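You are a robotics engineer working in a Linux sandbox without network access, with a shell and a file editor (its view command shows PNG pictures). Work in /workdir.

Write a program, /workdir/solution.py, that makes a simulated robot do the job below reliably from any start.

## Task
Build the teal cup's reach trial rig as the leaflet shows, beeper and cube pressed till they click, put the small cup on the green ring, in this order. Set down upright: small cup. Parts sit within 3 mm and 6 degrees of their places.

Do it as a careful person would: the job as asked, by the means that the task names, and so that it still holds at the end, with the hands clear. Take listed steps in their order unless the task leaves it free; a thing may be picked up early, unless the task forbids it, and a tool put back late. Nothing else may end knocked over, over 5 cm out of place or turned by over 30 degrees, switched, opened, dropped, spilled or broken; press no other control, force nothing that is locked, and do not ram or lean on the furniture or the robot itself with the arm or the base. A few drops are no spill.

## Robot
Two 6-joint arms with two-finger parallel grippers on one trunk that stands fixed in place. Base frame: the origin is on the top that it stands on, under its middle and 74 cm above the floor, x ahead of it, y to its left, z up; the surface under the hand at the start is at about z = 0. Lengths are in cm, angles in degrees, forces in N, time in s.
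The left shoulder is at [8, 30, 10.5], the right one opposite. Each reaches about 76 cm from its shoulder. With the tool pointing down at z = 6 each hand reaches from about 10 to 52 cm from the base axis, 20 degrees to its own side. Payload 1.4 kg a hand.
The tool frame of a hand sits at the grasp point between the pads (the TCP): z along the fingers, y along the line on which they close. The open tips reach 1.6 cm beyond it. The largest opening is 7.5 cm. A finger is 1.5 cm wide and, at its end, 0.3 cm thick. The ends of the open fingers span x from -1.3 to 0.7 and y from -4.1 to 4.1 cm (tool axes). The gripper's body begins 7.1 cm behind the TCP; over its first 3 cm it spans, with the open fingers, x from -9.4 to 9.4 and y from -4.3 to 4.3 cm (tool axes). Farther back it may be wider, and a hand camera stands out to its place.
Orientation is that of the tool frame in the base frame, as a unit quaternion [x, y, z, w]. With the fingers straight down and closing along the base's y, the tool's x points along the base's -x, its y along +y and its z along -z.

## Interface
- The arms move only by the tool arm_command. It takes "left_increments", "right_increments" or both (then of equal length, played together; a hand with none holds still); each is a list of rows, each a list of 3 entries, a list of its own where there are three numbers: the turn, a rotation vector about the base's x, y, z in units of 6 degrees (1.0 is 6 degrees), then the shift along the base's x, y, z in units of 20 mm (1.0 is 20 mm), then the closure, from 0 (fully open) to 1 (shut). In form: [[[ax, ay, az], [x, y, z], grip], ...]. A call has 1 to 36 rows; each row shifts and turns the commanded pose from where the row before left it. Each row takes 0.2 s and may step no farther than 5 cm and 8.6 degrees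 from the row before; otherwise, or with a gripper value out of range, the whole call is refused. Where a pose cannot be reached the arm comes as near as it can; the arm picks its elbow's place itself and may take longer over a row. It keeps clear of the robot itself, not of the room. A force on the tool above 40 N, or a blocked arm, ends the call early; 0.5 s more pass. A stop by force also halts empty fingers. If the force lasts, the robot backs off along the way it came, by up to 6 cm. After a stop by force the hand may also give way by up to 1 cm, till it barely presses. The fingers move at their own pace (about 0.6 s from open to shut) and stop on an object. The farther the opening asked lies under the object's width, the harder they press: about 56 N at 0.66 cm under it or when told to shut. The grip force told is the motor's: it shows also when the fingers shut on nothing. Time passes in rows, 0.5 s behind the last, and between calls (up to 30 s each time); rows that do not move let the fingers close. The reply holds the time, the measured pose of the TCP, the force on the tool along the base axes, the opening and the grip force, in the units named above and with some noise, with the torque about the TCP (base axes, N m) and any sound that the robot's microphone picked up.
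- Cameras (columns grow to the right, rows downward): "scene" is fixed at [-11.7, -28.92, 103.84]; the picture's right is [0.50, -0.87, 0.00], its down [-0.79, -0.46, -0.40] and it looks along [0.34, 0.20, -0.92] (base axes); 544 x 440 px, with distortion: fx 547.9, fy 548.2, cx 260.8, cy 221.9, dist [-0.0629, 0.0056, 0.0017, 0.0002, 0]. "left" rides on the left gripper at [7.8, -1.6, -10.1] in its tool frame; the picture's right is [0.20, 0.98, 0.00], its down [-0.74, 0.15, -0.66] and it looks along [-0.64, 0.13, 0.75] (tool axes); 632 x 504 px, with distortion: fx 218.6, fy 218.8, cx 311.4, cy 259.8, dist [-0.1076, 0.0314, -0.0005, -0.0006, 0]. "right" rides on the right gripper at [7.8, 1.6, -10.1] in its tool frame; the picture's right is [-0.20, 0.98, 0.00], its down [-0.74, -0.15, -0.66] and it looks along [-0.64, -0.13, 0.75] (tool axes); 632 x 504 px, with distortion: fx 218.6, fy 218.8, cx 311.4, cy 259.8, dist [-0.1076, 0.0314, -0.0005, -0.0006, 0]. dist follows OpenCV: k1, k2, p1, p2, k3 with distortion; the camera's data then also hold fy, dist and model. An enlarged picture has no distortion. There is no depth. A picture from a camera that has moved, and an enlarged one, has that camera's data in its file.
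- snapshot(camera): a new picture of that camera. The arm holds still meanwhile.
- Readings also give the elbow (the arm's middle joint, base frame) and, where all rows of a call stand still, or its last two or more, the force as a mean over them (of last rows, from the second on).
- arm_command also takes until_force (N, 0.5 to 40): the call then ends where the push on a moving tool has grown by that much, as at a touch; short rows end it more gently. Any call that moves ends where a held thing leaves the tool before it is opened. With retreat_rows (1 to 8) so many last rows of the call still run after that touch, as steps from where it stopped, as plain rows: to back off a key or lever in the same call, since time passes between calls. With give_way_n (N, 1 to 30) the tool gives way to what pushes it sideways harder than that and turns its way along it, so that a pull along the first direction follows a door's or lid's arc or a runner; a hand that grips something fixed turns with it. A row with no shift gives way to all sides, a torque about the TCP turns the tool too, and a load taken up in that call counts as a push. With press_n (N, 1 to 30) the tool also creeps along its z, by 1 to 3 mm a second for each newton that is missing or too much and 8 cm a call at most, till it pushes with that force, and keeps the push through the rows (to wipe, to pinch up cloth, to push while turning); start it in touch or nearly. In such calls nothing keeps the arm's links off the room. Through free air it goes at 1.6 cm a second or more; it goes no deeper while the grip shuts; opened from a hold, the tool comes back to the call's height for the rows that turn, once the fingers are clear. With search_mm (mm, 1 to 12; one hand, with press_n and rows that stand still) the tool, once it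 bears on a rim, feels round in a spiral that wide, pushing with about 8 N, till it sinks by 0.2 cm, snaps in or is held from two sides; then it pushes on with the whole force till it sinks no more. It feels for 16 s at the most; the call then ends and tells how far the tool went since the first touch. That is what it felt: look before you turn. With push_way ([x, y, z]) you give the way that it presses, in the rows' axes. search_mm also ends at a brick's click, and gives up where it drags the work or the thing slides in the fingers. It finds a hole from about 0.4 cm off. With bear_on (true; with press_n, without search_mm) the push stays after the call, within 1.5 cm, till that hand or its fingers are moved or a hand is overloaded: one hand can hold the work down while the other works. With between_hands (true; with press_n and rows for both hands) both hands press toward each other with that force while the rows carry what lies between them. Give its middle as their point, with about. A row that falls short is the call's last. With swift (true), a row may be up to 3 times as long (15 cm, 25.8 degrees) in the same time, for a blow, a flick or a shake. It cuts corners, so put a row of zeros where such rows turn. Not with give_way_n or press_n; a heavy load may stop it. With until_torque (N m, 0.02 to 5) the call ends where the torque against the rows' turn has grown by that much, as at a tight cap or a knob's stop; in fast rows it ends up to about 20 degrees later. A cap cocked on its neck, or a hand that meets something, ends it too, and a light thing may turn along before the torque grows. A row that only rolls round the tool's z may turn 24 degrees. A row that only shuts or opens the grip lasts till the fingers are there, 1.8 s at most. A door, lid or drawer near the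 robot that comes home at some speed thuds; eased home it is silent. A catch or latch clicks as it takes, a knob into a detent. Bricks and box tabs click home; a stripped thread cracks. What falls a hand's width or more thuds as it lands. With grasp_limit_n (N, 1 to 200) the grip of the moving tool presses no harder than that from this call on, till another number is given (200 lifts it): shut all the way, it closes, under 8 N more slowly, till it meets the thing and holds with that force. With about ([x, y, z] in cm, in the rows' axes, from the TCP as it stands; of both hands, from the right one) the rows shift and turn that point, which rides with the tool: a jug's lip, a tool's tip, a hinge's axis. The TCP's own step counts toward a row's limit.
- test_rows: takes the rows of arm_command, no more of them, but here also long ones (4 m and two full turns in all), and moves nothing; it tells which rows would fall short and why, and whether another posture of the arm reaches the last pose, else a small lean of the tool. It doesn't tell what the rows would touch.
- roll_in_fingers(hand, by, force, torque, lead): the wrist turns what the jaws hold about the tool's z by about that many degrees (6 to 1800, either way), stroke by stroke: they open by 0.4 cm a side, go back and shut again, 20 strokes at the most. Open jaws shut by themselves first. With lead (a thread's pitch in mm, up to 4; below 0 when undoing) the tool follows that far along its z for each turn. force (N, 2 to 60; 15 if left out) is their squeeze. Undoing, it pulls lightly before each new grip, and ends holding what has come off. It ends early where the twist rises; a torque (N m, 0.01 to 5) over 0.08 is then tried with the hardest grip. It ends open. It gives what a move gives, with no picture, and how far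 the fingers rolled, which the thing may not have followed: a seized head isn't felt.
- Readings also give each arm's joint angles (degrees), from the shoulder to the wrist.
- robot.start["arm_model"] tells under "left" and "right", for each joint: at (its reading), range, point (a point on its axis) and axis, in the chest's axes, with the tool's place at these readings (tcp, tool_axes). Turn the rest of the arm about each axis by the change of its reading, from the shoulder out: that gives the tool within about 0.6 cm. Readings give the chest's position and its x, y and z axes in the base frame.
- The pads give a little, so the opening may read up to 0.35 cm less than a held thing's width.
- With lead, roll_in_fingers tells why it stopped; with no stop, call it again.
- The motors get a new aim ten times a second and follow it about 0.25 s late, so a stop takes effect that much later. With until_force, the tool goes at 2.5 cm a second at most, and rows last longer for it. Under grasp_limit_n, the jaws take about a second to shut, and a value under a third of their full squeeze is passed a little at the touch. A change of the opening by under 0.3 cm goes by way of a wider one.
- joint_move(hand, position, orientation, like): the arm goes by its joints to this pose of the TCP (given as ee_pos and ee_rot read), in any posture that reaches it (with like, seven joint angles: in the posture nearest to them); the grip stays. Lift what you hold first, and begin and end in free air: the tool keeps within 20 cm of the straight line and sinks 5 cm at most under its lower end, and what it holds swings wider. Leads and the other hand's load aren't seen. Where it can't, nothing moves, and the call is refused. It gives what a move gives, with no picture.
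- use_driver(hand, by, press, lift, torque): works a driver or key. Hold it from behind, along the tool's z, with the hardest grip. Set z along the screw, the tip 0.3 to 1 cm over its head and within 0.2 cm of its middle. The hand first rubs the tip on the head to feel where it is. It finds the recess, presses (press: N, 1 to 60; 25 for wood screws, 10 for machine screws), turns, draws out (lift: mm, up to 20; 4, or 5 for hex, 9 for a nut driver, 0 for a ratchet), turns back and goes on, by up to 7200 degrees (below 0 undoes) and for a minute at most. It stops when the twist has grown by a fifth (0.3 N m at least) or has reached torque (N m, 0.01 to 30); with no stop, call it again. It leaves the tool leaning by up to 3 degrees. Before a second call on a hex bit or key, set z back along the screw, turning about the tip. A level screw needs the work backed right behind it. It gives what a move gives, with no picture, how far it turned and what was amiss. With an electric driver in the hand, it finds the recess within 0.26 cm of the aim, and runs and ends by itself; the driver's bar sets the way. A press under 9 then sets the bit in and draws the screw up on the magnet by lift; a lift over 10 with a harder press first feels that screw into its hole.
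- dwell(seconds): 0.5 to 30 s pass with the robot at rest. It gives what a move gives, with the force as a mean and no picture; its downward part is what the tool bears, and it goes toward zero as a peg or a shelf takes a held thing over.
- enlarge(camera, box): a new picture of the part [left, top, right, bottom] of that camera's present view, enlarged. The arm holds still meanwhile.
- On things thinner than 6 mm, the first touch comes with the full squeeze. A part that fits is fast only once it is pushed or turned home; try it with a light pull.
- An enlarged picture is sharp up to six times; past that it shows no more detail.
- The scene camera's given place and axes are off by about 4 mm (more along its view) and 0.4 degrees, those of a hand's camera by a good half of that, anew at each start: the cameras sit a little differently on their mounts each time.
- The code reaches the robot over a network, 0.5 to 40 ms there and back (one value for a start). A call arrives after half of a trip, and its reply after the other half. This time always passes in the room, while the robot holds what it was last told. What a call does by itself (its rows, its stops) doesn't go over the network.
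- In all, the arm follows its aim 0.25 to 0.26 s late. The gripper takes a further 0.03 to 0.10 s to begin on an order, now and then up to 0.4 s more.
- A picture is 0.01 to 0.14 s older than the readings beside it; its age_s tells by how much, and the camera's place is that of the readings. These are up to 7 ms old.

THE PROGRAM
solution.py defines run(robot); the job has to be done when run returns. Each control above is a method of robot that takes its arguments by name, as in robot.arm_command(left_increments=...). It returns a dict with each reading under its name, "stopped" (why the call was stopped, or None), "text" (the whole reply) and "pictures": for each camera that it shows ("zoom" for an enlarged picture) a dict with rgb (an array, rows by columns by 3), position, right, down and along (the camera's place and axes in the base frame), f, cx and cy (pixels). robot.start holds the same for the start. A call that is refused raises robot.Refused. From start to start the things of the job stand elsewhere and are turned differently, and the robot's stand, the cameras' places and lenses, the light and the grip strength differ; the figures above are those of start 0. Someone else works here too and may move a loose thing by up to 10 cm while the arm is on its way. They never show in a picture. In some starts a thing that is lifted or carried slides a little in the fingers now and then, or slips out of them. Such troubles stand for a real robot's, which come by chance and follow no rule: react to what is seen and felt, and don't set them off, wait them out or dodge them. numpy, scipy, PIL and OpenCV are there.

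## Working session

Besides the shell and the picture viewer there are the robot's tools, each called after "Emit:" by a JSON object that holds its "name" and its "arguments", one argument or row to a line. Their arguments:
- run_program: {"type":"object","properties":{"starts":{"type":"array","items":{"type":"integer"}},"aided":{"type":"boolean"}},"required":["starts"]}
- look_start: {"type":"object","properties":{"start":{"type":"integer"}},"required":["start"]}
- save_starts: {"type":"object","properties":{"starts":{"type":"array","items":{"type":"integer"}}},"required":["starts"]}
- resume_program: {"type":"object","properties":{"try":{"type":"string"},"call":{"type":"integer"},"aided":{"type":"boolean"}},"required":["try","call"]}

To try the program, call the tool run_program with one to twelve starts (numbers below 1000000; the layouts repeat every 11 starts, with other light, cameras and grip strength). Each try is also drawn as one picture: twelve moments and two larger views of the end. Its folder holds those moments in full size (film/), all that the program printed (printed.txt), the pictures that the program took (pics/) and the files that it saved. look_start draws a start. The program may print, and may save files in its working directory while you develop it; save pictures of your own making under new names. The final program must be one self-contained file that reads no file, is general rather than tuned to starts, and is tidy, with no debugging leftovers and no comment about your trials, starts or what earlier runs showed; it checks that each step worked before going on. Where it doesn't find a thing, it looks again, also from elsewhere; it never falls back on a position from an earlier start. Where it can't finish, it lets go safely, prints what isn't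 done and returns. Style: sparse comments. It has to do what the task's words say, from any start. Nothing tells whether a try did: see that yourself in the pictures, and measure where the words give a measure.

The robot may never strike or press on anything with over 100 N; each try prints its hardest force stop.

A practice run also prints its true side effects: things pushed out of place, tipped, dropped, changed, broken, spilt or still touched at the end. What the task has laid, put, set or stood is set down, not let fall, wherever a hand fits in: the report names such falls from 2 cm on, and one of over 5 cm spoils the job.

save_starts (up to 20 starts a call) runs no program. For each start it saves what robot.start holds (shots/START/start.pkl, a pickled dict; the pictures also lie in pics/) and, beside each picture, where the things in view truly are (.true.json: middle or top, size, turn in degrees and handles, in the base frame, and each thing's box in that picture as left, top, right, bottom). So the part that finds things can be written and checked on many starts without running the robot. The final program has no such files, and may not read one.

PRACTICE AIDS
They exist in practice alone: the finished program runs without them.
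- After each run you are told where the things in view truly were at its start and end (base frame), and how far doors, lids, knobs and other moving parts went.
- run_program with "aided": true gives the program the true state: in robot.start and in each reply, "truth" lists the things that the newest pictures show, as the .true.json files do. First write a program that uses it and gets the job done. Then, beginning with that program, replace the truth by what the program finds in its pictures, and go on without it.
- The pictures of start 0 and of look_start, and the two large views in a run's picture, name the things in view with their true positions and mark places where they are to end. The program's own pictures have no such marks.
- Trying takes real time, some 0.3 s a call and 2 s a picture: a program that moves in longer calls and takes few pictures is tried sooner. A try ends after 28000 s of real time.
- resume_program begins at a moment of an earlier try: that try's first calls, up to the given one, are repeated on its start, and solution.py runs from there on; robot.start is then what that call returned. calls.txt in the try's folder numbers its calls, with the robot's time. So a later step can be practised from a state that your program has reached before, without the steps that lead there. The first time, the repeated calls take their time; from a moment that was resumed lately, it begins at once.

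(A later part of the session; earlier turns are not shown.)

```bash
cd /workdir; ls; cat build.sh; wc -l src/*; cat src/a_geom.py src/b_shapes.py
```

```text
__pycache__
build.sh
debug.py
dev.py
dims.json
dims.py
exp_head.py
kin.py
mont.py
pics
rect.py
runs
sec.sh
shots
solution.py
src
start0
stat.py
t1.py
t10.py
t11.py
t12.py
t13.py
t14.py
t15.py
t16.py
t17.py
t18.py
t19.py
t2.py
t20.py
t21.py
t22.py
t3.py
t4.py
t5.py
t6.py
t7.py
t8.py
t9.py
tmp
#!/bin/bash
# ./build.sh [debug [STOP_AFTER]]
cd /workdir; cat src/[a-z]_*.py > solution.py
if [ "$1" = debug ]; then printf '\nVERBOSE = True\nSTOP_AFTER = "%s"\n' "$2" >> solution.py; cat debug.py >> solution.py; fi
python3 -m py_compile solution.py && wc -l solution.py
   90 src/a_geom.py
  214 src/b_shapes.py
  302 src/c_vision.py
  188 src/d_arm.py
  149 src/e_world.py
  115 src/f_plan.py
  359 src/g_job.py
 1417 total
"""Builds the reach trial rig with the right arm, guided by model fits in its hand camera's pictures."""
from dataclasses import dataclass

import cv2
import numpy as np
from scipy.ndimage import maximum_filter1d
from scipy.spatial import ConvexHull
from scipy.spatial.transform import Rotation

DEG = np.pi / 180
UP = np.array([0.0, 0.0, 1.0])


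class Trouble(Exception):
    """A step did not work out."""


# ---------------------------------------------------------------- geometry

def frame(position=(0, 0, 0), yaw=0.0):
    T = np.eye(4)
    c, s = np.cos(yaw * DEG), np.sin(yaw * DEG)
    T[:2, :2] = [[c, -s], [s, c]]
    T[:3, 3] = position
    return T


def tool_frame(position, yaw=0.0, lean=0.0, roll=0.0):
    """Fingers down; a positive lean swings their tips away from the camera's side."""
    T = frame(position)
    T[:3, :3] = Rotation.from_euler("ZYX", [yaw, -lean, roll], degrees=True).as_matrix() * [-1, 1, -1]
    return T


def inverse(T):
    return np.linalg.inv(T)


def apply(T, points):
    points = np.asarray(points, float)
    if T.ndim == 2:
        return points @ T[:3, :3].T + T[:3, 3]
    return (T[..., :3, :3] @ points[..., None])[..., 0] + T[..., :3, 3]


def turn(vector):
    """Rotation matrices for rotation vectors."""
    angle = norm(vector)[..., None, None] + 1e-12
    K = np.cross(np.eye(3), vector[..., None, :]) / angle
    return np.eye(3) + np.sin(angle) * K + (1 - np.cos(angle)) * K @ K


def nudged(T, twist):
    """T shifted by twist[:3] and turned about its own origin by twist[3:], both in the outer axes."""
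    out = T + np.zeros(twist.shape[:-1] + (4, 4))
    out[..., :3, 3] += twist[..., :3]
    out[..., :3, :3] = turn(twist[..., 3:]) @ out[..., :3, :3]
    return out


def twist_between(A, B):
    R = B[..., :3, :3] @ np.swapaxes(A[..., :3, :3], -1, -2)
    vector = Rotation.from_matrix(R.reshape(-1, 3, 3)).as_rotvec().reshape(R.shape[:-1])
    return np.concatenate([B[..., :3, 3] - A[..., :3, 3], vector], -1)


def raised(T, height):
    return frame((0, 0, height)) @ T


def yaw_of(T):
    return np.arctan2(T[1, 0], T[0, 0]) / DEG


def tilt_of(T):
    return np.arccos(np.clip(T[2, 2], -1, 1)) / DEG


def wrap(angle, period=360.0):
    return (angle + period / 2) % period - period / 2


def norm(v):
    return np.linalg.norm(v, axis=-1)


def spread(shift, turn):
    """Standard deviations of a twist, from cm and degrees."""
    return np.r_[np.broadcast_to(shift, 3), np.broadcast_to(turn, 3) * DEG]


# ---------------------------------------------------------------- shapes

PAINT = dict(
    wood=(205, 165, 100), board=(170, 125, 75), plate=(128, 125, 125), dark=(48, 46, 46), green=(55, 135, 55),
    blue=(50, 80, 180), white=(200, 195, 190), orange=(215, 100, 35), metal=(185, 175, 165), slot=(95, 88, 82),
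    teal=(40, 135, 125), yellow=(240, 195, 15), lining=(170, 165, 155), hand=(48, 46, 46))
MATERIAL = {name: k for k, name in enumerate(PAINT)}
TONE_AXES = np.array([[0.2, 0.2, 0.2], [1.0, -1.0, 0.0], [0.45, 0.45, -0.9]], np.float32)


def tone(rgb):
    """Log brightness and two log colour ratios: differences of these don't depend on the light."""
    return np.log(np.asarray(rgb, np.float32) + 10) @ TONE_AXES.T


TONES = tone(list(PAINT.values()))


class Block:
    """A convex solid, given by its corners."""

    def __init__(self, corners, paint):
        self.corners = np.asarray(corners, float)
        self.material = MATERIAL[paint]
        self.planes = np.unique(ConvexHull(self.corners).equations.round(6), axis=0)

    def hit(self, origin, rays):
        rate = rays @ self.planes[:, :3].T
        rate[np.abs(rate) < 1e-9] = 1e-9
        t = -(self.planes[:, :3] @ origin + self.planes[:, 3]) / rate
        entry = np.where(rate < 0, t, -np.inf)
        face, near = entry.argmax(1), entry.max(1)
        met = (near > 0) & (near < np.where(rate > 0, t, np.inf).min(1))
        return np.where(met, near, np.inf), self.planes[face, :3]

    def edges(self, eye, step):
        on = np.abs(self.corners @ self.planes[:, :3].T + self.planes[:, 3]) < 1e-4
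        pairs = np.argwhere(np.triu(on.astype(int) @ on.T >= 2, 1))
        return [line(self.corners[i], self.corners[j], step) for i, j in pairs]


class Tube:
    """An upright tube, or a cylinder if it has no bore."""

    def __init__(self, x, y, bore, radius, z0, z1, paint):
        self.centre = np.array([x, y, 0.0])
        self.bore, self.radius, self.z0, self.z1 = bore, radius, z0, z1
        self.material = MATERIAL[paint]
        self.corners = np.array([[x + a, y + b, z] for a in (-radius, radius) for b in (-radius, radius) for z in (z0, z1)])

    def hit(self, origin, rays):
        o = origin - self.centre
        best, normal = np.full(len(rays), np.inf), np.zeros_like(rays)
        a, b = (rays[:, :2] ** 2).sum(1) + 1e-12, rays[:, :2] @ o[:2]
        for radius, side in ((self.radius, 1), (self.bore, -1)):
            if radius > 0:
                root = b * b - a * (o[:2] @ o[:2] - radius ** 2)
                t = (-b - side * np.sqrt(np.abs(root))) / a
                p = o + t[:, None] * rays
                met = (root > 0) & (t > 0) & (t < best) & (p[:, 2] > self.z0) & (p[:, 2] < self.z1)
                best[met], normal[met] = t[met], p[met] * [1, 1, 0] * side / radius
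        for z, side in ((self.z1, 1), (self.z0, -1)):
            t = (z - o[2]) / np.where(np.abs(rays[:, 2]) < 1e-9, 1e-9, rays[:, 2])
            r = norm(o[:2] + t[:, None] * rays[:, :2])
            met = (t > 0) & (t < best) & (r >= self.bore) & (r <= self.radius)
            best[met], normal[met] = t[met], UP * side
        return best, normal

    def edges(self, eye, step):
        out = []
        for radius in filter(None, (self.bore, self.radius)):
            a = np.linspace(0, 2 * np.pi, max(16, int(2 * np.pi * radius / step)), endpoint=False)
            outward = np.c_[np.cos(a), np.sin(a), 0 * a]
            out += [(self.centre + radius * outward + UP * z, np.cross(UP, outward)) for z in (self.z0, self.z1)]
        to_eye = (eye - self.centre)[:2]
        if norm(to_eye) > self.radius:
            for side in (1, -1):
                a = np.arctan2(to_eye[1], to_eye[0]) + side * np.arccos(self.radius / norm(to_eye))
                p = self.centre + self.radius * np.array([np.cos(a), np.sin(a), 0])
                out.append(line(p + UP * self.z0, p + UP * self.z1, step))
        return out


class Band(Tube):
    """A tube whose edges are too faint to be measured."""

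    def edges(self, eye, step):
        return []


class Ring(Tube):
    """A level ring of round wire."""

    def __init__(self, x, y, z, radius, wire, paint):
        super().__init__(x, y, radius - wire, radius + wire, z - wire, z + wire, paint)
        self.middle, self.core, self.wire = np.array([x, y, z]), radius, wire

    def hit(self, origin, rays):
        t, normal = super().hit(origin, rays)
        near = np.flatnonzero(np.isfinite(t))
        for _ in range(14):
            p = origin + t[near, None] * rays[near] - self.middle
            out = p - p * [1, 1, 0] * self.core / norm(p[:, :2])[:, None]
            t[near] += norm(out) - self.wire
        normal[near] = out / norm(out)[:, None]
        t[near[norm(out) > self.wire + 0.002]] = np.inf
        return t, normal

    def edges(self, eye, step):
        a = np.linspace(0, 2 * np.pi, int(2 * np.pi * self.core / step), endpoint=False)
        outward = np.c_[np.cos(a), np.sin(a), 0 * a]
        core, along = self.middle + self.core * outward, np.cross(UP, outward)
        across = np.cross(core - eye, along)
        return [(core + side * self.wire * across / norm(across)[:, None], along) for side in (-1, 1)]


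def line(a, b, step):
    length = norm(b - a)
    count = max(1, int(round(length / step * min(1.0, (4.0 / length) ** 0.35))))
    if length < 0.2:
        count = 0
    shares = (np.arange(count) + 1.0) / (count + 1)
    return a + shares[:, None] * (b - a), np.tile((b - a) / length, (count, 1))


def box(x, y, size_x, size_y, z0, z1, paint):
    return Block([[x + a * size_x / 2, y + b * size_y / 2, z] for a in (-1, 1) for b in (-1, 1) for z in (z0, z1)], paint)


def collar(x, y, inner, outer, z0, z1, paint):
    wall, middle = (outer - inner) / 2, (outer + inner) / 4
    return ([box(x + s * middle, y, wall, outer, z0, z1, paint) for s in (-1, 1)]
            + [box(x, y + s * middle, outer, wall, z0, z1, paint) for s in (-1, 1)])


# Every thing has its origin in the middle of its underside; lengths are in cm.
PLATE_TOP, BOARD_TOP, SOCKET_TOP = 1.4, 0.8, 3.6
POST_X, POST_Y, POST_LENGTH = 8.0, 5.5, 11.0
BEEPER_SEAT, CUP_SEAT = (-6.0, -2.0), (4.0, -2.5)
KIT = {"post 1": (-8.5, -0.5), "post 2": (-2.0, -0.5), "cube": (3.5, -0.5), "beeper": (10.0, -0.5),
       "screen": (0.0, 6.0), "rail": (-1.0, -7.5)}
SHAPES = {
    "base": [box(0, 0, 21.92, 15.9, 0, PLATE_TOP, "plate"),
             Tube(*BEEPER_SEAT, 2.06, 2.44, PLATE_TOP, 2.0, "dark"),
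             Ring(*CUP_SEAT, 1.63, 4.01, 0.31, "green"),
             *[b for s in (-1, 1) for b in collar(s * POST_X, POST_Y, 2.2, 3.06, PLATE_TOP, SOCKET_TOP, "dark")],
             *[box(s * POST_X, POST_Y, 2.2, 2.2, PLATE_TOP, 1.45, "dark") for s in (-1, 1)]],
    "board": [box(0, 0, 24.96, 18.0, 0, BOARD_TOP, "board"),
              *[b for post in ("post 1", "post 2") for b in collar(*KIT[post], 2.36, 3.02, BOARD_TOP, 2.0, "board")],
              *[box(s * 5, KIT["screen"][1] + t * 0.7, 1.95, 0.8, BOARD_TOP, 2.4, "board") for s in (-1, 1) for t in (-1, 1)]],
    "beeper": [Tube(0, 0, 0, 1.96, 0, 2.34, "blue"), Tube(0, 0, 0, 1.39, 2.34, 2.37, "white")],
    "post": [box(0, 0, 0.8, 0.8, 0, POST_LENGTH - 0.02, "slot"), box(0, 0, 0.8, 0.8, POST_LENGTH - 0.02, POST_LENGTH, "metal"),
             *[box(a * 0.65, b * 0.65, 0.66, 0.66, 0, POST_LENGTH, "metal") for a in (-1, 1) for b in (-1, 1)]],
    "screen": [box(0, 0, 14.93, 0.43, 0.02, 7.56, "orange")],
    "rail": [box(0, 0, 18.93, 2.85, 1.03, 1.8, "dark"), box(0, 0, 0.95, 0.95, 1.8, 3.0, "dark"),
             *[box(s * 8.025, 0, 2.88, 2.85, 0, 1.03, "dark") for s in (-1, 1)]],
    "cube": [box(0, 0, 3.6, 3.6, 0, 3.58, "white"), box(0, 0, 3.62, 2.56, 0.48, 3.04, "dark"), box(0, 0, 2.56, 3.62, 0.48, 3.04, "dark")],
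    "cup": [Band(0, 0, 3.18, 3.31, 0, 3.03, "teal"), Tube(0, 0, 3.2, 3.312, 0.22, 0.38, "white"),
            Tube(0, 0, 3.18, 3.33, 3.03, 5.68, "yellow"), Tube(0, 0, 3.18, 3.31, 5.68, 8.08, "teal"),
            Tube(0, 0, 3.16, 3.18, 0.2, 6.85, "lining"), Band(0, 0, 0, 3.16, 0.15, 0.3, "lining")],
}


# Sections of a finger in the tool frame: z, x of its front and back, y of its inside and outside from the jaw's plane.
FINGER = np.array([[1.56, 0.55, -0.5, 0.02, 0.26], [-1.13, 0.57, -3.0, 0.165, 0.78], [-5.2, 0.58, -7.0, 0.39, 2.42],
                   [-7.1, 0.58, -7.0, 0.39, 2.42]])


def hand_shape(opening, margin=0.0, paint="hand"):
    """The gripper in its tool frame: two tapered fingers, the body and the motor."""
    solids = [Block([[x, side * (opening / 2 + y), z + margin] for z, front, back, inner, outer in FINGER[k:k + 2]
                     for x in (front + margin, back - margin) for y in (inner - margin, outer + margin)], paint)
              for side in (-1, 1) for k in range(3)]
    return solids + [box(-4.1, 0, 10.6, 2 * max(4.8, opening / 2 + 2.6), -9.5, -6.0, "hand"), box(-4.4, 0, 6.6, 6.6, -18, -9.5, "hand")]


class Thing:
    """A rigid thing at an estimated pose. It moves along with its carrier: another thing, or "camera"."""

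    def __init__(self, name, pose, solids=None, carrier=None):
        self.name, self.kind, self.pose, self.carrier = name, name.split()[0], pose, carrier
        self.solids = solids or SHAPES[self.kind]
        corners = np.vstack([s.corners for s in self.solids])
        self.low, self.high = corners.min(0), corners.max(0)
        self.middle, self.radius = (self.low + self.high) / 2, norm(self.high - self.low) / 2

    @property
    def place(self):
        return self.pose[:3, 3]

    @property
    def centre(self):
        return apply(self.pose, self.middle)


def cast(things, origin, rays):
    """Distance, material, normal and owner of what each unit ray meets first; the table lies behind it all."""
    distance = np.where(rays[:, 2] < -1e-3, -origin[2] / np.minimum(rays[:, 2], -1e-3), 1e3)
    material, owner = np.full(len(rays), MATERIAL["wood"]), np.full(len(rays), -1)
    normal = np.tile(UP, (len(rays), 1))
    for k, thing in enumerate(things):
        near = np.flatnonzero(norm(np.cross(rays, thing.centre - origin)) < thing.radius + 0.1)
        if not len(near):
            continue
        R = thing.pose[:3, :3]
        local_origin, local_rays = (origin - thing.place) @ R, rays[near] @ R
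        for solid in thing.solids:
            t, n = solid.hit(local_origin, local_rays)
            met = t < distance[near]
            at = near[met]
            distance[at], material[at], normal[at], owner[at] = t[met], solid.material, n[met] @ R.T, k
    return distance, material, normal, owner
```

```bash
cd /workdir; cat src/c_vision.py
```

```text
# ---------------------------------------------------------------- fitting shapes to pictures

class View:
    """A picture with its lens. The pose that goes with it is kept apart, since it is estimated."""

    def __init__(self, picture):
        self.rgb = np.asarray(picture["rgb"], np.float32)
        self.tones = tone(cv2.GaussianBlur(self.rgb, (0, 0), 0.6))
        self.size = np.array(self.rgb.shape[1::-1])
        self.focal = np.array([picture["f"], picture.get("fy") or picture["f"]], float)
        self.centre = np.array([picture["cx"], picture["cy"]], float)
        self.dist = np.zeros(5) if picture.get("dist") is None else np.asarray(picture["dist"], float)
        self.told = frame(picture["position"])
        axes = np.array([picture["right"], picture["down"], picture["along"]], float).T
        self.told[:3, :3] = Rotation.from_matrix(axes).as_matrix()

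    def project(self, local):
        xy = local[..., :2] / np.maximum(local[..., 2:], 0.2)
        x, y = xy[..., 0], xy[..., 1]
        k1, k2, p1, p2, k3 = self.dist
        r2 = np.minimum(x * x + y * y, 6.0)
        radial = 1 + r2 * (k1 + r2 * (k2 + r2 * k3))
        bent = np.stack([x * radial + 2 * p1 * x * y + p2 * (r2 + 2 * x * x),
                         y * radial + p1 * (r2 + 2 * y * y) + 2 * p2 * x * y], -1)
        return bent * self.focal + self.centre

    def inside(self, local, border=4):
        pixels = self.project(local)
        return (local[..., 2] > 2) & (pixels > border).all(-1) & (pixels < self.size - 1 - border).all(-1)


class Outline:
    """Points on the visible edges of some things in one view, with the change of tone to be expected across each."""

    def __init__(self, view, camera, things, fitted, gap=7.0):
        self.view = view
        eye, to_camera = camera[:3, 3], inverse(camera)
        parts = []
        for k in fitted:
            thing = things[k]
            step = np.clip(gap * norm(thing.centre - eye) / view.focal[0], 0.15, thing.radius / 4)
            local_eye = apply(inverse(thing.pose), eye)
            edges = [e for solid in thing.solids for e in solid.edges(local_eye, step)]
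            local = np.vstack([e[0] for e in edges])
            parts.append((local, apply(thing.pose, local), np.vstack([e[1] for e in edges]) @ thing.pose[:3, :3].T,
                          np.full(len(local), k)))
        local, points, tangents, owner = (np.concatenate(p) for p in zip(*parts))
        reach = norm(points - eye)
        rays = (points - eye) / reach[:, None]
        across = np.cross(rays, tangents)
        keep = view.inside(apply(to_camera, points)) & (norm(across) > 0.15)
        keep[keep] = cast(things, eye, rays[keep])[0] > reach[keep] - 0.06
        local, points, tangents, owner, rays = local[keep], points[keep], tangents[keep], owner[keep], rays[keep]
        across = across[keep] / norm(across[keep])[:, None]
        depth, material, normal, _ = zip(*(cast(things, eye, rays + s * across / view.focal[0]) for s in (-1, 1)))
        shade = [np.c_[0.27 * (np.maximum(n[:, 2], 0) - 1), np.zeros((len(n), 2))] for n in normal]
        change = TONES[material[1]] + shade[1] - TONES[material[0]] - shade[0]
        same = material[0] == material[1]
        crease = ((normal[0] * normal[1]).sum(1) < 0.5) | (np.abs(depth[0] - depth[1]) > 0.6)
        unsigned = norm(change) < 0.15
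        keep = (~same | crease) & (material[0] != MATERIAL["hand"]) & (material[1] != MATERIAL["hand"])
        keep &= ~unsigned | (material[0] == MATERIAL["metal"]) | (material[1] == MATERIAL["metal"])
        change[unsigned] = [0.2, 0, 0]
        self.local, self.owner, self.change, self.unsigned = local[keep], owner[keep], change[keep], unsigned[keep]
        self.weight = np.where(same, 0.35, np.clip(norm(change) / 0.45, 0.35, 1.0))[keep]
        seen = apply(to_camera, points[keep])
        pixels = view.project(seen)
        along = view.project(seen + 0.01 * tangents[keep] @ camera[:3, :3]) - pixels
        self.along = along / norm(along)[:, None]
        self.normal = self.along[:, ::-1] * [-1, 1]
        side = view.project(seen + 0.01 * across[keep] @ camera[:3, :3]) - pixels
        self.normal *= np.sign((side * self.normal).sum(1))[:, None]
        self.locate(camera, things)

    def locate(self, camera, things):
        """Pixels of the points, and how they move with the points."""
        self.points = np.zeros_like(self.local)
        for k in np.unique(self.owner):
            self.points[self.owner == k] = apply(things[k].pose, self.local[self.owner == k])
        seen = apply(inverse(camera), self.points)
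        self.pixels = self.view.project(seen)
        self.slope = np.stack([self.view.project(seen + 1e-3 * axis) - self.pixels for axis in camera[:3, :3]], -1) / 1e-3

    def strips(self, image, reach, sideways):
        offsets = np.arange(-reach, reach + 1)
        at = (self.pixels[:, None, None] + sideways[:, None, None] * self.along[:, None, None]
              + offsets[:, None] * self.normal[:, None, None]).astype(np.float32)
        flat = at.reshape(-1, len(offsets), 2)
        rows = [cv2.remap(image, part, None, cv2.INTER_LINEAR, borderMode=cv2.BORDER_REPLICATE)
                for part in np.array_split(flat, len(flat) // 30000 + 1)]
        return np.concatenate(rows).reshape(at.shape[:3] + (3,))

    def response(self, strips):
        """How well each place on the strips shows the expected edge: 1 is its full contrast."""
        step = strips[..., 3:, :] - strips[..., :-3, :]
        step = (step[..., 1:, :] + step[..., :-1, :]) / 2
        size = norm(self.change)[:, None, None]
        match = np.einsum("nabc,nc->nab", step, self.change.astype(np.float32)) / size
        match[self.unsigned] = np.abs(match[self.unsigned])
        stray = np.sqrt(np.maximum((step ** 2).sum(-1) - match ** 2, 0))
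        return (match - 0.35 * stray) / size

    def field(self, reach):
        """Edge evidence around each point, for trying many poses at once."""
        self.stride = max(3, reach // 6)
        sideways = np.arange(-(reach // self.stride), reach // self.stride + 1) * float(self.stride)
        response = self.response(self.strips(self.view.tones, reach + 2, sideways))
        crest = response >= maximum_filter1d(response, 3, axis=-1)
        return (np.clip((response - 0.1) / 0.35, 0, 1) * crest).astype(np.float32)

    def match(self, reach):
        """Picks the likeliest edge across each point, to a fraction of a pixel."""
        sideways = np.array([-1.5, 0.0, 1.5])
        response = self.response(self.strips(self.view.tones, reach + 4, sideways).mean(1, keepdims=True))[:, 0]
        offsets = np.arange(-reach - 2, reach + 3)
        crest = (response >= maximum_filter1d(response, 3, axis=-1)) & (np.abs(offsets) <= reach)
        merit = np.clip(response - 0.1, 0, 0.7) * crest * np.exp(-(offsets / (reach + 1.0)) ** 2)
        best, rows = np.clip(merit.argmax(1), 2, len(offsets) - 3), np.arange(len(merit))
        self.quality = np.clip((response[rows, best] - 0.12) / 0.25, 0, 1) * (merit.max(1) > 0)
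        raw = self.strips(self.view.rgb, reach + 4, sideways).mean(1)
        around = raw[rows[:, None], best[:, None] + np.arange(5 + 2) - 1]
        direction = around[:, 5] - around[:, 1]
        rise = np.einsum("nkc,nc->nk", np.diff(around, axis=1), direction)
        rise = np.maximum(rise - 0.3 * rise.max(1, keepdims=True), 0) + 1e-6
        fine = (rise * (np.arange(6) - 2.5)).sum(1) / rise.sum(1)
        self.target = self.pixels + (offsets[best] + fine)[:, None] * self.normal

    def error(self):
        return ((self.target - self.pixels) * self.normal).sum(1)


class Fit:
    """Adjusts a camera's pose and the poses of things until their edges lie on those in the camera's pictures.

    shared maps "camera" and some things to 6 x n matrices: their twists for n common errors of one sigma.
    own maps things to such matrices, or just sigmas, for errors of their own.
    Things that are not in used only hide others.
    """

    def __init__(self, views, camera, things, used, shared, own):
        self.views, self.things = views, things
        self.used = [k for k, thing in enumerate(things) if thing in used]
        self.first = {"camera": camera, **{thing: thing.pose for thing in things}}
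        own = {key: np.diag(m)[:, m > 0] if m.ndim == 1 else m for key, m in own.items()}
        self.common = start = max([m.shape[1] for m in shared.values()], default=0)
        size = start + sum(m.shape[1] for m in own.values())
        self.doubt = {key: np.zeros((6, size)) for key in {**shared, **own}}
        for key, matrix in shared.items():
            self.doubt[key][:, :self.common] = matrix
        for key, matrix in own.items():
            self.doubt[key][:, start:start + matrix.shape[1]] = matrix
            start += matrix.shape[1]
        self.found, self.information = [], np.eye(size)
        self.set(np.zeros(size))

    def set(self, state):
        self.state = state
        moved = {key: nudged(pose, self.doubt[key] @ state) if key in self.doubt else pose for key, pose in self.first.items()}
        self.camera = moved["camera"]
        for thing in self.things:
            by = thing.carrier
            thing.pose = moved[thing] if by not in moved else moved[by] @ inverse(self.first[by]) @ moved[thing]

    def undo(self):
        self.set(0 * self.state)

    def jacobian(self, outline, direction):
        pull = np.einsum("ni,nij->nj", direction, outline.slope)
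        J = np.zeros((len(pull), len(self.state)))
        for key, matrix in self.doubt.items():
            along = np.array([key in (thing, thing.carrier) for thing in self.things])[outline.owner]
            rows, pivot, sign = (~along, self.camera[:3, 3], -1) if key == "camera" else (along, key.place, 1)
            J[rows] += sign * np.c_[pull[rows], np.cross(outline.points[rows] - pivot, pull[rows])] @ matrix
        return J

    def search(self, tries=3000):
        """A particle search over all that is in doubt, in the first view."""
        outline = Outline(self.views[0], self.camera, self.things, self.used, 10.0)
        if len(outline.owner) < 8:
            return self
        across, along = (self.jacobian(outline, d) for d in (outline.normal, outline.along))
        sigma = np.percentile(norm(across), 80)
        _, effect, basis = np.linalg.svd(across, full_matrices=False)
        basis = basis[:max(1, (effect > 0.3 * len(across) ** 0.5).sum())]
        across, along = ((J @ basis.T).astype(np.float32) for J in (across, along))
        reach = int(np.clip(3 * sigma + 3, 6, 70))
        field = outline.field(reach)
        rows = np.arange(len(field)) * field[0].size
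        random = np.random.default_rng(1)
        states = random.normal(size=(tries, len(basis))) * 1.2
        states[0] = 0
        scale = 0.4
        while True:
            slack = max(1.0, sigma * scale * 0.7)
            pooled = cv2.GaussianBlur(maximum_filter1d(field, 2 * int(round(slack)) + 1, axis=-1).reshape(-1, field.shape[2]),
                                      (2 * int(slack) + 1, 1), 0).ravel()
            moves = states.astype(np.float32)
            i = np.clip(np.rint(moves @ along.T / outline.stride) + field.shape[1] // 2, 0, field.shape[1] - 1)
            j = np.clip(np.rint(moves @ across.T) + reach, 0, 2 * reach)
            score = pooled[rows + (i * field.shape[2] + j).astype(int)] @ outline.weight / outline.weight.sum()
            order = np.argsort(0.002 * (states ** 2).sum(1) - score)
            if sigma * scale < 0.7:
                break
            elite = states[order[:tries // 30]]
            states = np.repeat(elite, 20, axis=0)
            states = np.vstack([elite, states + random.normal(size=states.shape) * scale * random.uniform(0.3, 1, (len(states), 1))])
            scale *= 0.65
        self.set(self.state + states[order[0]] @ basis)
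        return self

    def refine(self, reaches=(6, 4, 3, 2)):
        for reach in reaches:
            outlines = (Outline(view, self.camera, self.things, self.used) for view in self.views)
            self.found = [outline for outline in outlines if len(outline.owner)]
            for outline in self.found:
                outline.match(reach)
            for _ in range(4):
                information, gradient = np.eye(len(self.state)), -self.state
                for outline in self.found:
                    J, error = self.jacobian(outline, outline.normal), outline.error()
                    weight = 0.5 * outline.weight * outline.quality / (1 + (error / (0.3 * reach)) ** 2) ** 1.5
                    information = information + J.T @ (J * weight[:, None])
                    gradient = gradient + J.T @ (weight * error)
                self.information = information
                self.set(self.state + np.linalg.solve(information, gradient))
                for outline in self.found:
                    outline.locate(self.camera, self.things)
        return self

    def support(self, thing):
        """The share of a thing's expected edges that the pictures show, and how many were expected."""
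        total = agreed = 0.0
        for outline in self.found:
            rows = outline.owner == self.things.index(thing)
            total += outline.weight[rows].sum()
            agreed += (outline.weight * outline.quality * np.exp(-(outline.error() / 1.5) ** 2))[rows].sum()
        return agreed / max(total, 1e-6), total


def surface_marks(things):
    """Points spread over the visible faces of things, with their normals, materials and weights."""
    middle = np.mean([thing.centre for thing in things], axis=0)
    random, found = np.random.default_rng(2), []
    for way in ((0, 0.1, 1), (1, 0, 0.7), (-1, 0, 0.7), (0, 1, 0.7), (0, -1, 0.7)):
        eye = middle + 40 * np.array(way)
        aims = np.vstack([apply(t.pose, random.uniform(t.low, t.high, (900, 3))) for t in things]) - eye
        rays = aims / norm(aims)[:, None]
        distance, material, normal, owner = cast(things, eye, rays)
        found.append(np.c_[eye + distance[:, None] * rays, normal, material][owner >= 0])
    found = random.permutation(np.vstack(found))
    kinds = [m for m in np.unique(found[:, 6]) if m not in (MATERIAL["slot"], MATERIAL["lining"])]
    found = np.vstack([found[found[:, 6] == m][:120 // max(3, len(kinds))] for m in kinds])
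    return found[:, :3], found[:, 3:6], found[:, 6].astype(int)


def paint_maps(view, camera, known):
    """How likely each pixel is to show each paint, judged against the table; known things are left blank."""
    grid = np.stack(np.meshgrid(np.arange(10, 42), np.arange(-70, 25), [0]), -1).reshape(-1, 3)
    seen = apply(inverse(camera), grid)
    column, row = view.project(seen[view.inside(seen)]).astype(int).T
    table = view.tones[row, column]
    table = table[(table[:, 2] > 0.25) & (table[:, 0] > np.percentile(table[:, 0], 40))] if len(table) > 50 else []
    tones = view.tones + (TONES[MATERIAL["wood"]] - np.median(table, axis=0) if len(table) > 20 else 0)
    odds = np.stack([1 / (1 + (((tones - t) / [0.3, 0.16, 0.16]) ** 2).sum(-1)) ** 2 for t in TONES])
    maps = odds / odds.max(0) * np.minimum(1, 6 * np.sqrt(odds))
    for solid, pose in ((s, thing.pose) for thing in known for s in thing.solids):
        corners = apply(inverse(camera) @ pose, solid.corners)
        if (corners[:, 2] > 1).all():
            blank = cv2.fillConvexPoly(np.zeros(maps.shape[1:], np.uint8), cv2.convexHull(view.project(corners).astype(np.int32)), 1)
            maps[:, blank > 0] = 0.15
    return maps.astype(np.float32)


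def likely_poses(view, camera, maps, things, low, high, count):
    """The planar poses between low and high (x, y, height, yaw) at which a group of things best matches the paint maps."""
    points, normals, paints = surface_marks(things)
    random, to_camera = np.random.default_rng(3), inverse(camera)

    def score(states):
        poses = nudged(np.eye(4), np.c_[states[:, :3], np.zeros((len(states), 2)), states[:, 3] * DEG])
        poses = (to_camera @ poses).astype(np.float32)
        turned = np.swapaxes(poses[:, :3, :3], 1, 2)
        seen = points.astype(np.float32) @ turned + poses[:, None, :3, 3]
        facing = (normals.astype(np.float32) @ turned * seen).sum(-1) < 0
        column, row = np.moveaxis(np.clip(view.project(seen), 0, view.size - 1).astype(int), -1, 0)
        match = np.where(view.inside(seen, 1), maps[paints, row, column], 0.15) * facing
        return np.mean([match[:, paints == m].sum(1) / (facing[:, paints == m].sum(1) + 1) for m in np.unique(paints)], axis=0)

    states = random.uniform(low, high, (int(np.prod(high[:2] - low[:2]) * 8), 4))
    scores = np.concatenate([score(part) for part in np.array_split(states, 8)])
    for step in (1.2, 0.8, 0.5, 0.3, 0.2):
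        best = np.argsort(-scores)[:300]
        tried = np.clip(states[best, None] + random.normal(size=(len(best), 12, 4)) * [step, step, 0, 10 * step], low, high)
        tried[:, 0] = states[best]
        results = score(tried.reshape(-1, 4)).reshape(len(best), -1)
        states, scores = tried[np.arange(len(best)), results.argmax(1)], results.max(1)
    chosen = []
    for k in np.argsort(-scores):
        if len(chosen) < count and scores[k] > 0.3 and all(norm(states[k, :2] - states[j, :2]) > 2 for j in chosen):
            chosen.append(k)
    return [(frame(states[k, :3], states[k, 3]), scores[k]) for k in chosen]
```

```bash
cd /workdir; cat src/d_arm.py src/e_world.py
```

```text
# ---------------------------------------------------------------- the arm

JOINTS = [0, 1, 3, 4, 5, 6]
TRAIL = np.array([0.16, 0.15, 0.45, 0.34, 0.33, 0.31])      # degrees by which friction lets a joint trail its command
SHOULDER_TRAIL = np.array([0, 0.06, 0, 0, 0, 0])            # and more for each N m on the shoulder
STIFFNESS = np.array([80, 80, 80, 10, 10, 10]) * DEG        # N m per degree
LOADS = np.triu(np.tile([1.3, 1.0, 0.5, 1.0], (4, 1))) * 0.0981

# What the readings don't show: joint offsets, sag per N m, the foot's place, and a remainder that changes with posture.
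OFFSET, SAG, FOOT, REST = slice(0, 6), slice(6, 10), slice(10, 16), slice(16, 22)
ERROR_MEAN = np.r_[np.zeros(6), 0.05, -0.1, 0.6, 0.65, np.zeros(12)]
ERROR_SIGMA = np.r_[np.full(6, 2.0), 0.15, 0.2, 0.4, 0.5, spread(0.5, 0.7), spread(0.15, 0.35)]


def reading_pose(reply, hand="right"):
    T = frame(reply[hand + "_ee_pos"])
    T[:3, :3] = Rotation.from_quat(reply[hand + "_ee_rot"]).as_matrix()
    return T


def increments(poses, closure):
    steps = twist_between(poses[:-1], poses[1:])
    return [[(step[3:] / DEG / 6).tolist(), (step[:3] / 2).tolist(), float(closure)] for step in steps]


class Kinematics:
    """Joint angles are in degrees, as read; all methods also take stacks of them."""

    def __init__(self, start):
        model, chest = start["arm_model"]["right"], np.array(start["chest position"])
        self.home = np.array(model["at"])[JOINTS]
        self.low, self.high = (np.array(model["range"])[JOINTS] + [1.2, -1.2]).T
        self.points, self.axes = np.array(model["point"])[JOINTS] + chest, np.array(model["axis"])[JOINTS]
        self.axes /= norm(self.axes)[:, None]
        self.tool = frame(np.array(model["tcp"]) + chest)
        self.tool[:3, :3] = Rotation.from_matrix(np.transpose(model["tool_axes"])).as_matrix()
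        self.error = ERROR_MEAN.copy()

    def chain(self, q):
        """The joints' places and axes, and the tool's pose, as the robot reckons them."""
        links = np.zeros(q.shape + (4, 4)) + np.eye(4)
        links[..., :3, :3] = turn(self.axes * (q - self.home)[..., None] * DEG)
        links[..., :3, 3] = self.points - apply(links, self.points)
        for j in range(1, 6):
            links[..., j, :, :] = links[..., j - 1, :, :] @ links[..., j, :, :]
        return apply(links, self.points), (links[..., :3, :3] @ self.axes[..., None])[..., 0], links[..., 5, :, :] @ self.tool

    def torque(self, q):
        """What the arm's weight puts on its four middle joints."""
        points, axes, T = self.chain(q)
        masses = np.concatenate([(points[..., 1:4, :] + points[..., 2:5, :]) / 2, apply(T, [-4, 0, -12])[..., None, :]], -2)
        levers = masses[..., None, :, :] - points[..., 1:5, None, :]
        return ((np.cross(UP, levers) * axes[..., 1:5, None, :]).sum(-1) * LOADS).sum(-1)

    def true_chain(self, q, error=None):
        """The joints' places and axes, and the tool's pose, where they really are."""
        error = self.error if error is None else error
        bent = q + error[..., OFFSET]
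        bent[..., 1:5] += error[..., SAG] * self.torque(q)
        points, axes, T = self.chain(bent)
        foot = nudged(frame(self.points[0]), error[..., FOOT]) @ frame(-self.points[0])
        return apply(foot[..., None, :, :], points), axes @ np.swapaxes(foot[..., :3, :3], -1, -2), nudged(foot @ T, error[..., REST])

    def pose(self, q, error=None):
        return self.true_chain(q, error)[2]

    @staticmethod
    def jacobian(points, axes, at):
        return np.swapaxes(np.concatenate([np.cross(axes, at[..., None, :] - points), axes], -1), -1, -2) * DEG

    def solve(self, targets, tip=(0, 0, 0), start=None):
        """Joint angles for tool poses, and how far they miss. Out of reach, the tool leans to keep its point tip in place."""
        shift = frame(tip)
        targets = targets @ shift
        if start is None:
            way = targets[..., :2, 3] - self.points[0, :2]
            bearing = np.arctan2(way[..., 1], way[..., 0]) / DEG
            yaw = np.arctan2(-targets[..., 0, 1], targets[..., 1, 1]) / DEG
            start = np.stack(np.broadcast_arrays(bearing, 20.0, 90.0, 70.0, 90.0, wrap(bearing - yaw)), -1)
        q = np.clip(start + np.zeros(targets.shape[:-2] + (6,)), self.low, self.high)
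        weight = np.array([1, 1, 1, 2.5, 2.5, 6])
        for _ in range(25):
            points, axes, T = self.true_chain(q)
            miss = twist_between(T @ shift, targets)
            J = self.jacobian(points, axes, apply(T, tip)) * weight[:, None]
            push = ((miss * weight)[..., None] * J).sum(-2)
            free = ~((q >= self.high) & (push > 0) | (q <= self.low) & (push < 0))
            J = J * free[..., None, :]
            step = np.linalg.solve(np.swapaxes(J, -1, -2) @ J + 1e-5 * np.eye(6), (push * free)[..., None])[..., 0]
            if np.abs(step).max() < 0.005:
                break
            q = np.clip(q + step / np.maximum(1, np.abs(step).max(-1, keepdims=True) / 20), self.low, self.high)
        return q, norm(miss[..., :3]) + 10 * norm(miss[..., 3:])


class Arm(Kinematics):
    """Moves the right arm, allowing for the friction in its soft joints."""

    SUBSETS = (np.arange(1, 64)[:, None] >> np.arange(6)) & 1

    def __init__(self, robot):
        super().__init__(robot.start)
        self.robot, self.closure, self.clicked = robot, 0.0, False
        self.read(robot.start)
        self.aim, self.bias = self.q.copy(), np.array([0, 0, -0.3, 0.15, 0, 0])

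    def read(self, reply):
        """Joint angles from all the rounded readings together."""
        q = np.array(reply["right_joint angles"])[JOINTS]
        points, axes, T = self.chain(q)
        noise = spread(0.012, 0.06)
        J = self.jacobian(points, axes, T[:3, 3]) / noise[:, None]
        self.q = q + np.linalg.solve(J.T @ J + np.eye(6) / 0.035 ** 2, J.T @ (twist_between(T, reading_pose(reply)) / noise))
        self.opening, self.stopped = reply["right_grip_width"], reply.get("stopped")
        self.clicked |= any(word in str(reply.get("heard")) for word in ("snap", "click"))

    @property
    def now(self):
        return self.pose(self.q)

    def command(self, aims, stride=3.0, rests=1, **options):
        """Leads the commanded joint angles through aims."""
        rows = [self.aim]
        for aim in aims:
            between = self.chain(np.linspace(rows[-1], aim, 9))[2]
            steps = twist_between(between[:-1], between[1:])
            count = np.ceil(8 * max(norm(steps[:, :3]).max() / stride, norm(steps[:, 3:]).max() / DEG / min(7.5, 2.5 * stride), 1e-6))
            rows.extend(np.linspace(rows[-1], aim, int(count) + 1)[1:])
        rows = np.array(rows + rows[-1:] * rests)
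        for first in range(0, len(rows) - 1, 36):
            part = rows[first:first + 37]
            self.read(self.robot.arm_command(right_increments=increments(self.chain(part)[2], self.closure), **options))
            self.aim = part[-1]
            if self.stopped:
                self.aim = self.q + self.bias
                return

    def follow(self, path, stride=3.0, free=True):
        """Moves through joint angles, with each command far enough ahead to overcome friction."""
        path = np.clip(path, self.low, self.high)
        steps = np.diff(np.vstack([self.q, path]), axis=0)
        leads = np.sign(steps) * (np.abs(steps) > 0.02) * (TRAIL + SHOULDER_TRAIL * np.abs(self.torque(path)[:, :1]))
        self.command(path + self.bias + leads, stride)
        if free and self.stopped:
            raise Trouble(f"the arm was stopped: {self.stopped}")
        if free:
            self.bias += 0.6 * np.clip(path[-1] - self.q, -1, 1) * (leads[-1] != 0)

    def straight(self, target, tip=(0, 0, 0), stride=1.5, free=True):
        """Moves the tool's point tip along a straight line."""
        start = self.now @ frame(tip)
        twist = twist_between(start, target @ frame(tip))
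        count = int(np.ceil(max(norm(twist[:3]) / stride, norm(twist[3:]) / DEG / 4, 1e-6)))
        shares = np.r_[0.05 / max(norm(twist[:3]), 0.5), np.arange(1, count + 1) / count]
        poses = nudged(start, shares[:, None] * twist) @ inverse(frame(tip))
        self.follow(self.solve(poses, tip, self.q)[0], 1.2 * stride, free)

    def nudge(self, target, tip, tolerance, free=True):
        """One step toward a nearby pose by the fewest joints that will do, since each joint that slips adds scatter."""
        points, axes, T = self.true_chain(self.q)
        miss = twist_between(T @ frame(tip), target @ frame(tip)) / tolerance
        J = self.jacobian(points, axes, apply(T, tip)) / tolerance[:, None] * self.SUBSETS[:, None]
        steps = np.linalg.solve(np.swapaxes(J, 1, 2) @ J + 0.05 * np.eye(6), (miss @ J)[..., None])[..., 0]
        steps = np.clip(self.q + steps, self.low, self.high) * self.SUBSETS - self.q * self.SUBSETS
        cost = norm(miss - (J @ steps[..., None])[..., 0]) ** 2 + 0.07 ** 2 * (J ** 2).sum((1, 2))
        self.follow([self.q + steps[cost.argmin()]], 0.5, free)

    def settle(self, target, tip, tolerance, tries=7):
        """Works the tool to within tolerance of a nearby pose, or of the nearest that it can reach."""
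        target = self.pose(self.solve(target, tip, self.q)[0])
        for attempt in range(tries + 1):
            miss = norm(twist_between(self.now @ frame(tip), target @ frame(tip)) / tolerance)
            if miss < 1 + 0.1 * attempt or attempt == tries:
                return miss
            self.nudge(target, tip, tolerance)

    def push(self, force, tip, seconds=0.4):
        """Bears on what the tool's point tip touches with that force, and with none in other directions."""
        points, axes, T = self.true_chain(self.q)
        torque = np.asarray(force) @ self.jacobian(points, axes, apply(T, tip))[:3] / DEG / 100
        aim = np.clip(self.q + self.bias + torque / STIFFNESS, self.low - 1, self.high + 1)
        self.command([aim], 1.0, int(seconds / 0.2))

    def jaws(self, opening, **options):
        self.closure = np.clip(1 - opening / 7.5, 0, 1)
        self.command([], rests=2, **options)


# ---------------------------------------------------------------- what is where

ANCHORS = {"base": slice(22, 25), "board": slice(25, 28)}
PLANAR = [0, 1, 5]
WORK_AREA = np.array([[7.0, -75.0], [41.0, 28.0]])
ENOUGH = dict(base=0.5, board=0.0, beeper=0.4, post=0.35, screen=0.4, rail=0.4, cube=0.35, cup=0.25)


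def planar(shift, yaw):
    return spread([shift, shift, 0], [0, 0, yaw])


class World:
    """The things on the table and the arm's errors, kept up to date by a Kalman filter on fits to hand camera pictures."""

    def __init__(self, robot, arm):
        self.robot, self.arm = robot, arm
        self.things, self.held, self.grip = {}, None, None
        self.covariance = np.diag(np.r_[ERROR_SIGMA, np.full(6, 1e-4)] ** 2)
        self.last_q, self.views = arm.q, [View(robot.start["pictures"]["right"])]
        self.eye = inverse(reading_pose(robot.start)) @ self.views[0].told

    @property
    def camera(self):
        return self.arm.now @ self.eye

    def calibrate(self, views):
        """Finds where the camera really sits on the hand, from the fingers in its pictures."""
        tool, solids = tool_frame((0, 0, 50)), hand_shape(self.arm.opening, paint="dark")
        fingers = Thing("fingers", tool, solids[:2] + solids[3:5] + solids[6:])
        fit = Fit(views, tool @ self.eye, [fingers], [fingers], {"camera": np.diag(spread(0.2, 0.2))}, {}).search().refine()
        if fit.support(fingers)[0] > 0.3:
            self.eye = inverse(tool) @ fit.camera

    def take(self, thing):
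        thing.carrier, self.held, self.grip = "camera", thing, inverse(self.arm.now) @ thing.pose

    def leave(self, carrier=None):
        self.carry()
        self.held.carrier, self.held = carrier, None

    def carry(self):
        if self.held:
            self.held.pose = self.arm.now @ self.grip

    def put(self, thing, pose):
        for rider in self.things.values():
            if rider.carrier is thing:
                rider.pose = pose @ inverse(thing.pose) @ rider.pose
        thing.pose = pose

    def unsettle(self, name, shift, yaw):
        self.covariance[ANCHORS[name], ANCHORS[name]] += np.diag(planar(shift, yaw)[PLANAR] ** 2)

    def ground(self, place):
        for name, top in (("board", BOARD_TOP), ("base", PLATE_TOP)):
            under = self.things.get(name)
            if under and (np.abs(apply(inverse(under.pose), place)[:2]) < under.high[:2]).all():
                return top
        return 0.0

    def snapshot(self):
        kept = 0.97 * np.exp(-norm(self.arm.q - self.last_q) / 30)
        self.arm.error[REST] *= kept
        self.covariance[REST] *= kept
        self.covariance[:, REST] *= kept
        self.covariance[REST, REST] += np.diag((1 - kept ** 2) * ERROR_SIGMA[REST] ** 2)
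        self.last_q, self.views = self.arm.q, [View(self.robot.snapshot(camera="right")["pictures"]["right"])]

    def enlarge(self, points):
        """Adds an enlarged picture of these points to the latest snapshot."""
        view = self.views[0]
        pixels = np.clip(view.project(apply(inverse(self.camera), points)), 0, view.size)
        low, high = pixels.min(0), pixels.max(0)
        size = view.size * np.clip(((high - low + 24) / view.size).max(), 0.2, 0.7)
        corner = np.clip((low + high - size) / 2, 0, view.size - size)
        reply = self.robot.enlarge(camera="right", box=[int(v) for v in (*corner, *(corner + size))])
        self.views.append(View(reply["pictures"]["zoom"]))

    def hand(self):
        return Thing("hand", self.arm.now, hand_shape(self.arm.opening, 0.08), "camera")

    def fit(self, used, own):
        """A fit to the latest pictures, ready to be run, with the filter's doubts as its shared errors."""
        self.carry()
        root = np.linalg.cholesky(self.covariance + 1e-12 * np.eye(28))
        probes = self.arm.pose(np.tile(self.arm.q, (22, 1)), self.arm.error + 1e-4 * np.eye(22)) @ self.eye
        shared = {"camera": twist_between(self.camera, probes).T / 1e-4 @ root[:22]}
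        shared.update({self.things[name]: np.eye(6)[:, PLANAR] @ root[rows] for name, rows in ANCHORS.items() if name in self.things})
        fit = Fit(self.views, self.camera, [*self.things.values(), self.hand()], used, shared, own)
        fit.root = root
        return fit

    def accept(self, fit):
        self.arm.error = self.arm.error + fit.root[:22] @ fit.state[:28]
        self.arm.error[REST] += twist_between(self.arm.now, fit.camera @ inverse(self.eye))
        self.covariance = fit.root @ np.linalg.inv(fit.information)[:28, :28] @ fit.root.T
        if self.held:
            self.grip = inverse(self.arm.now) @ self.held.pose

    @staticmethod
    def shows(fit, thing):
        share, count = fit.support(thing)
        return count > 8 and share >= ENOUGH[thing.kind]

    def check(self, needed, own, helpers=(), search=True):
        """Refits things near where they should be. Returns those that the pictures don't bear out; then nothing is changed."""
        fit = self.fit([*needed, *helpers], own)
        fit = fit.search().refine() if search else fit.refine((8, 5, 3, 2))
        missing = [thing for thing in needed if not self.shows(fit, thing)]
        if missing:
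            fit.undo()
        else:
            self.accept(fit)
        return missing

    def seek(self, thing, group=None):
        """Searches the whole snapshot for a thing standing upright, or for the group of things that stand on it."""
        group = group or [thing]
        kept = {t: t.pose for t in self.things.values()}, self.covariance.copy()
        others = [t for t in self.things.values() if t not in group and t.carrier is not thing and t.kind not in ANCHORS]
        maps = paint_maps(self.views[0], self.camera, others + [self.hand()])
        at_origin = [Thing(t.name, inverse(thing.pose) @ t.pose) for t in group]
        bounds = np.c_[WORK_AREA, [0, 0 if thing.kind in ANCHORS else BOARD_TOP], [-180, 180]]
        if thing.kind in ANCHORS:
            self.unsettle(thing.name, 0.8, 3.0)
            own = {t: planar(0.1, 0.5) for t in group if t is not thing}
        else:
            own = {thing: planar(0.8, 6.0)}
        results = []
        for pose, _ in likely_poses(self.views[0], self.camera, maps, at_origin, *bounds, 5):
            pose[2, 3] = 0 if thing.kind in ANCHORS else self.ground(pose[:3, 3])
            self.put(thing, pose)
            fit = self.fit(group + [thing], own).search().refine()
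            if sum(self.shows(fit, t) for t in group) > len(group) / 2:
                results.append((np.mean([fit.support(t)[0] for t in group]), fit, fit.state))
            for t, old in kept[0].items():
                t.pose = old
            if results and results[-1][0] > 0.65:
                break
        if not results:
            self.covariance = kept[1]
            return False
        _, fit, state = max(results, key=lambda result: result[0])
        fit.set(state)
        self.accept(fit)
        return True
```

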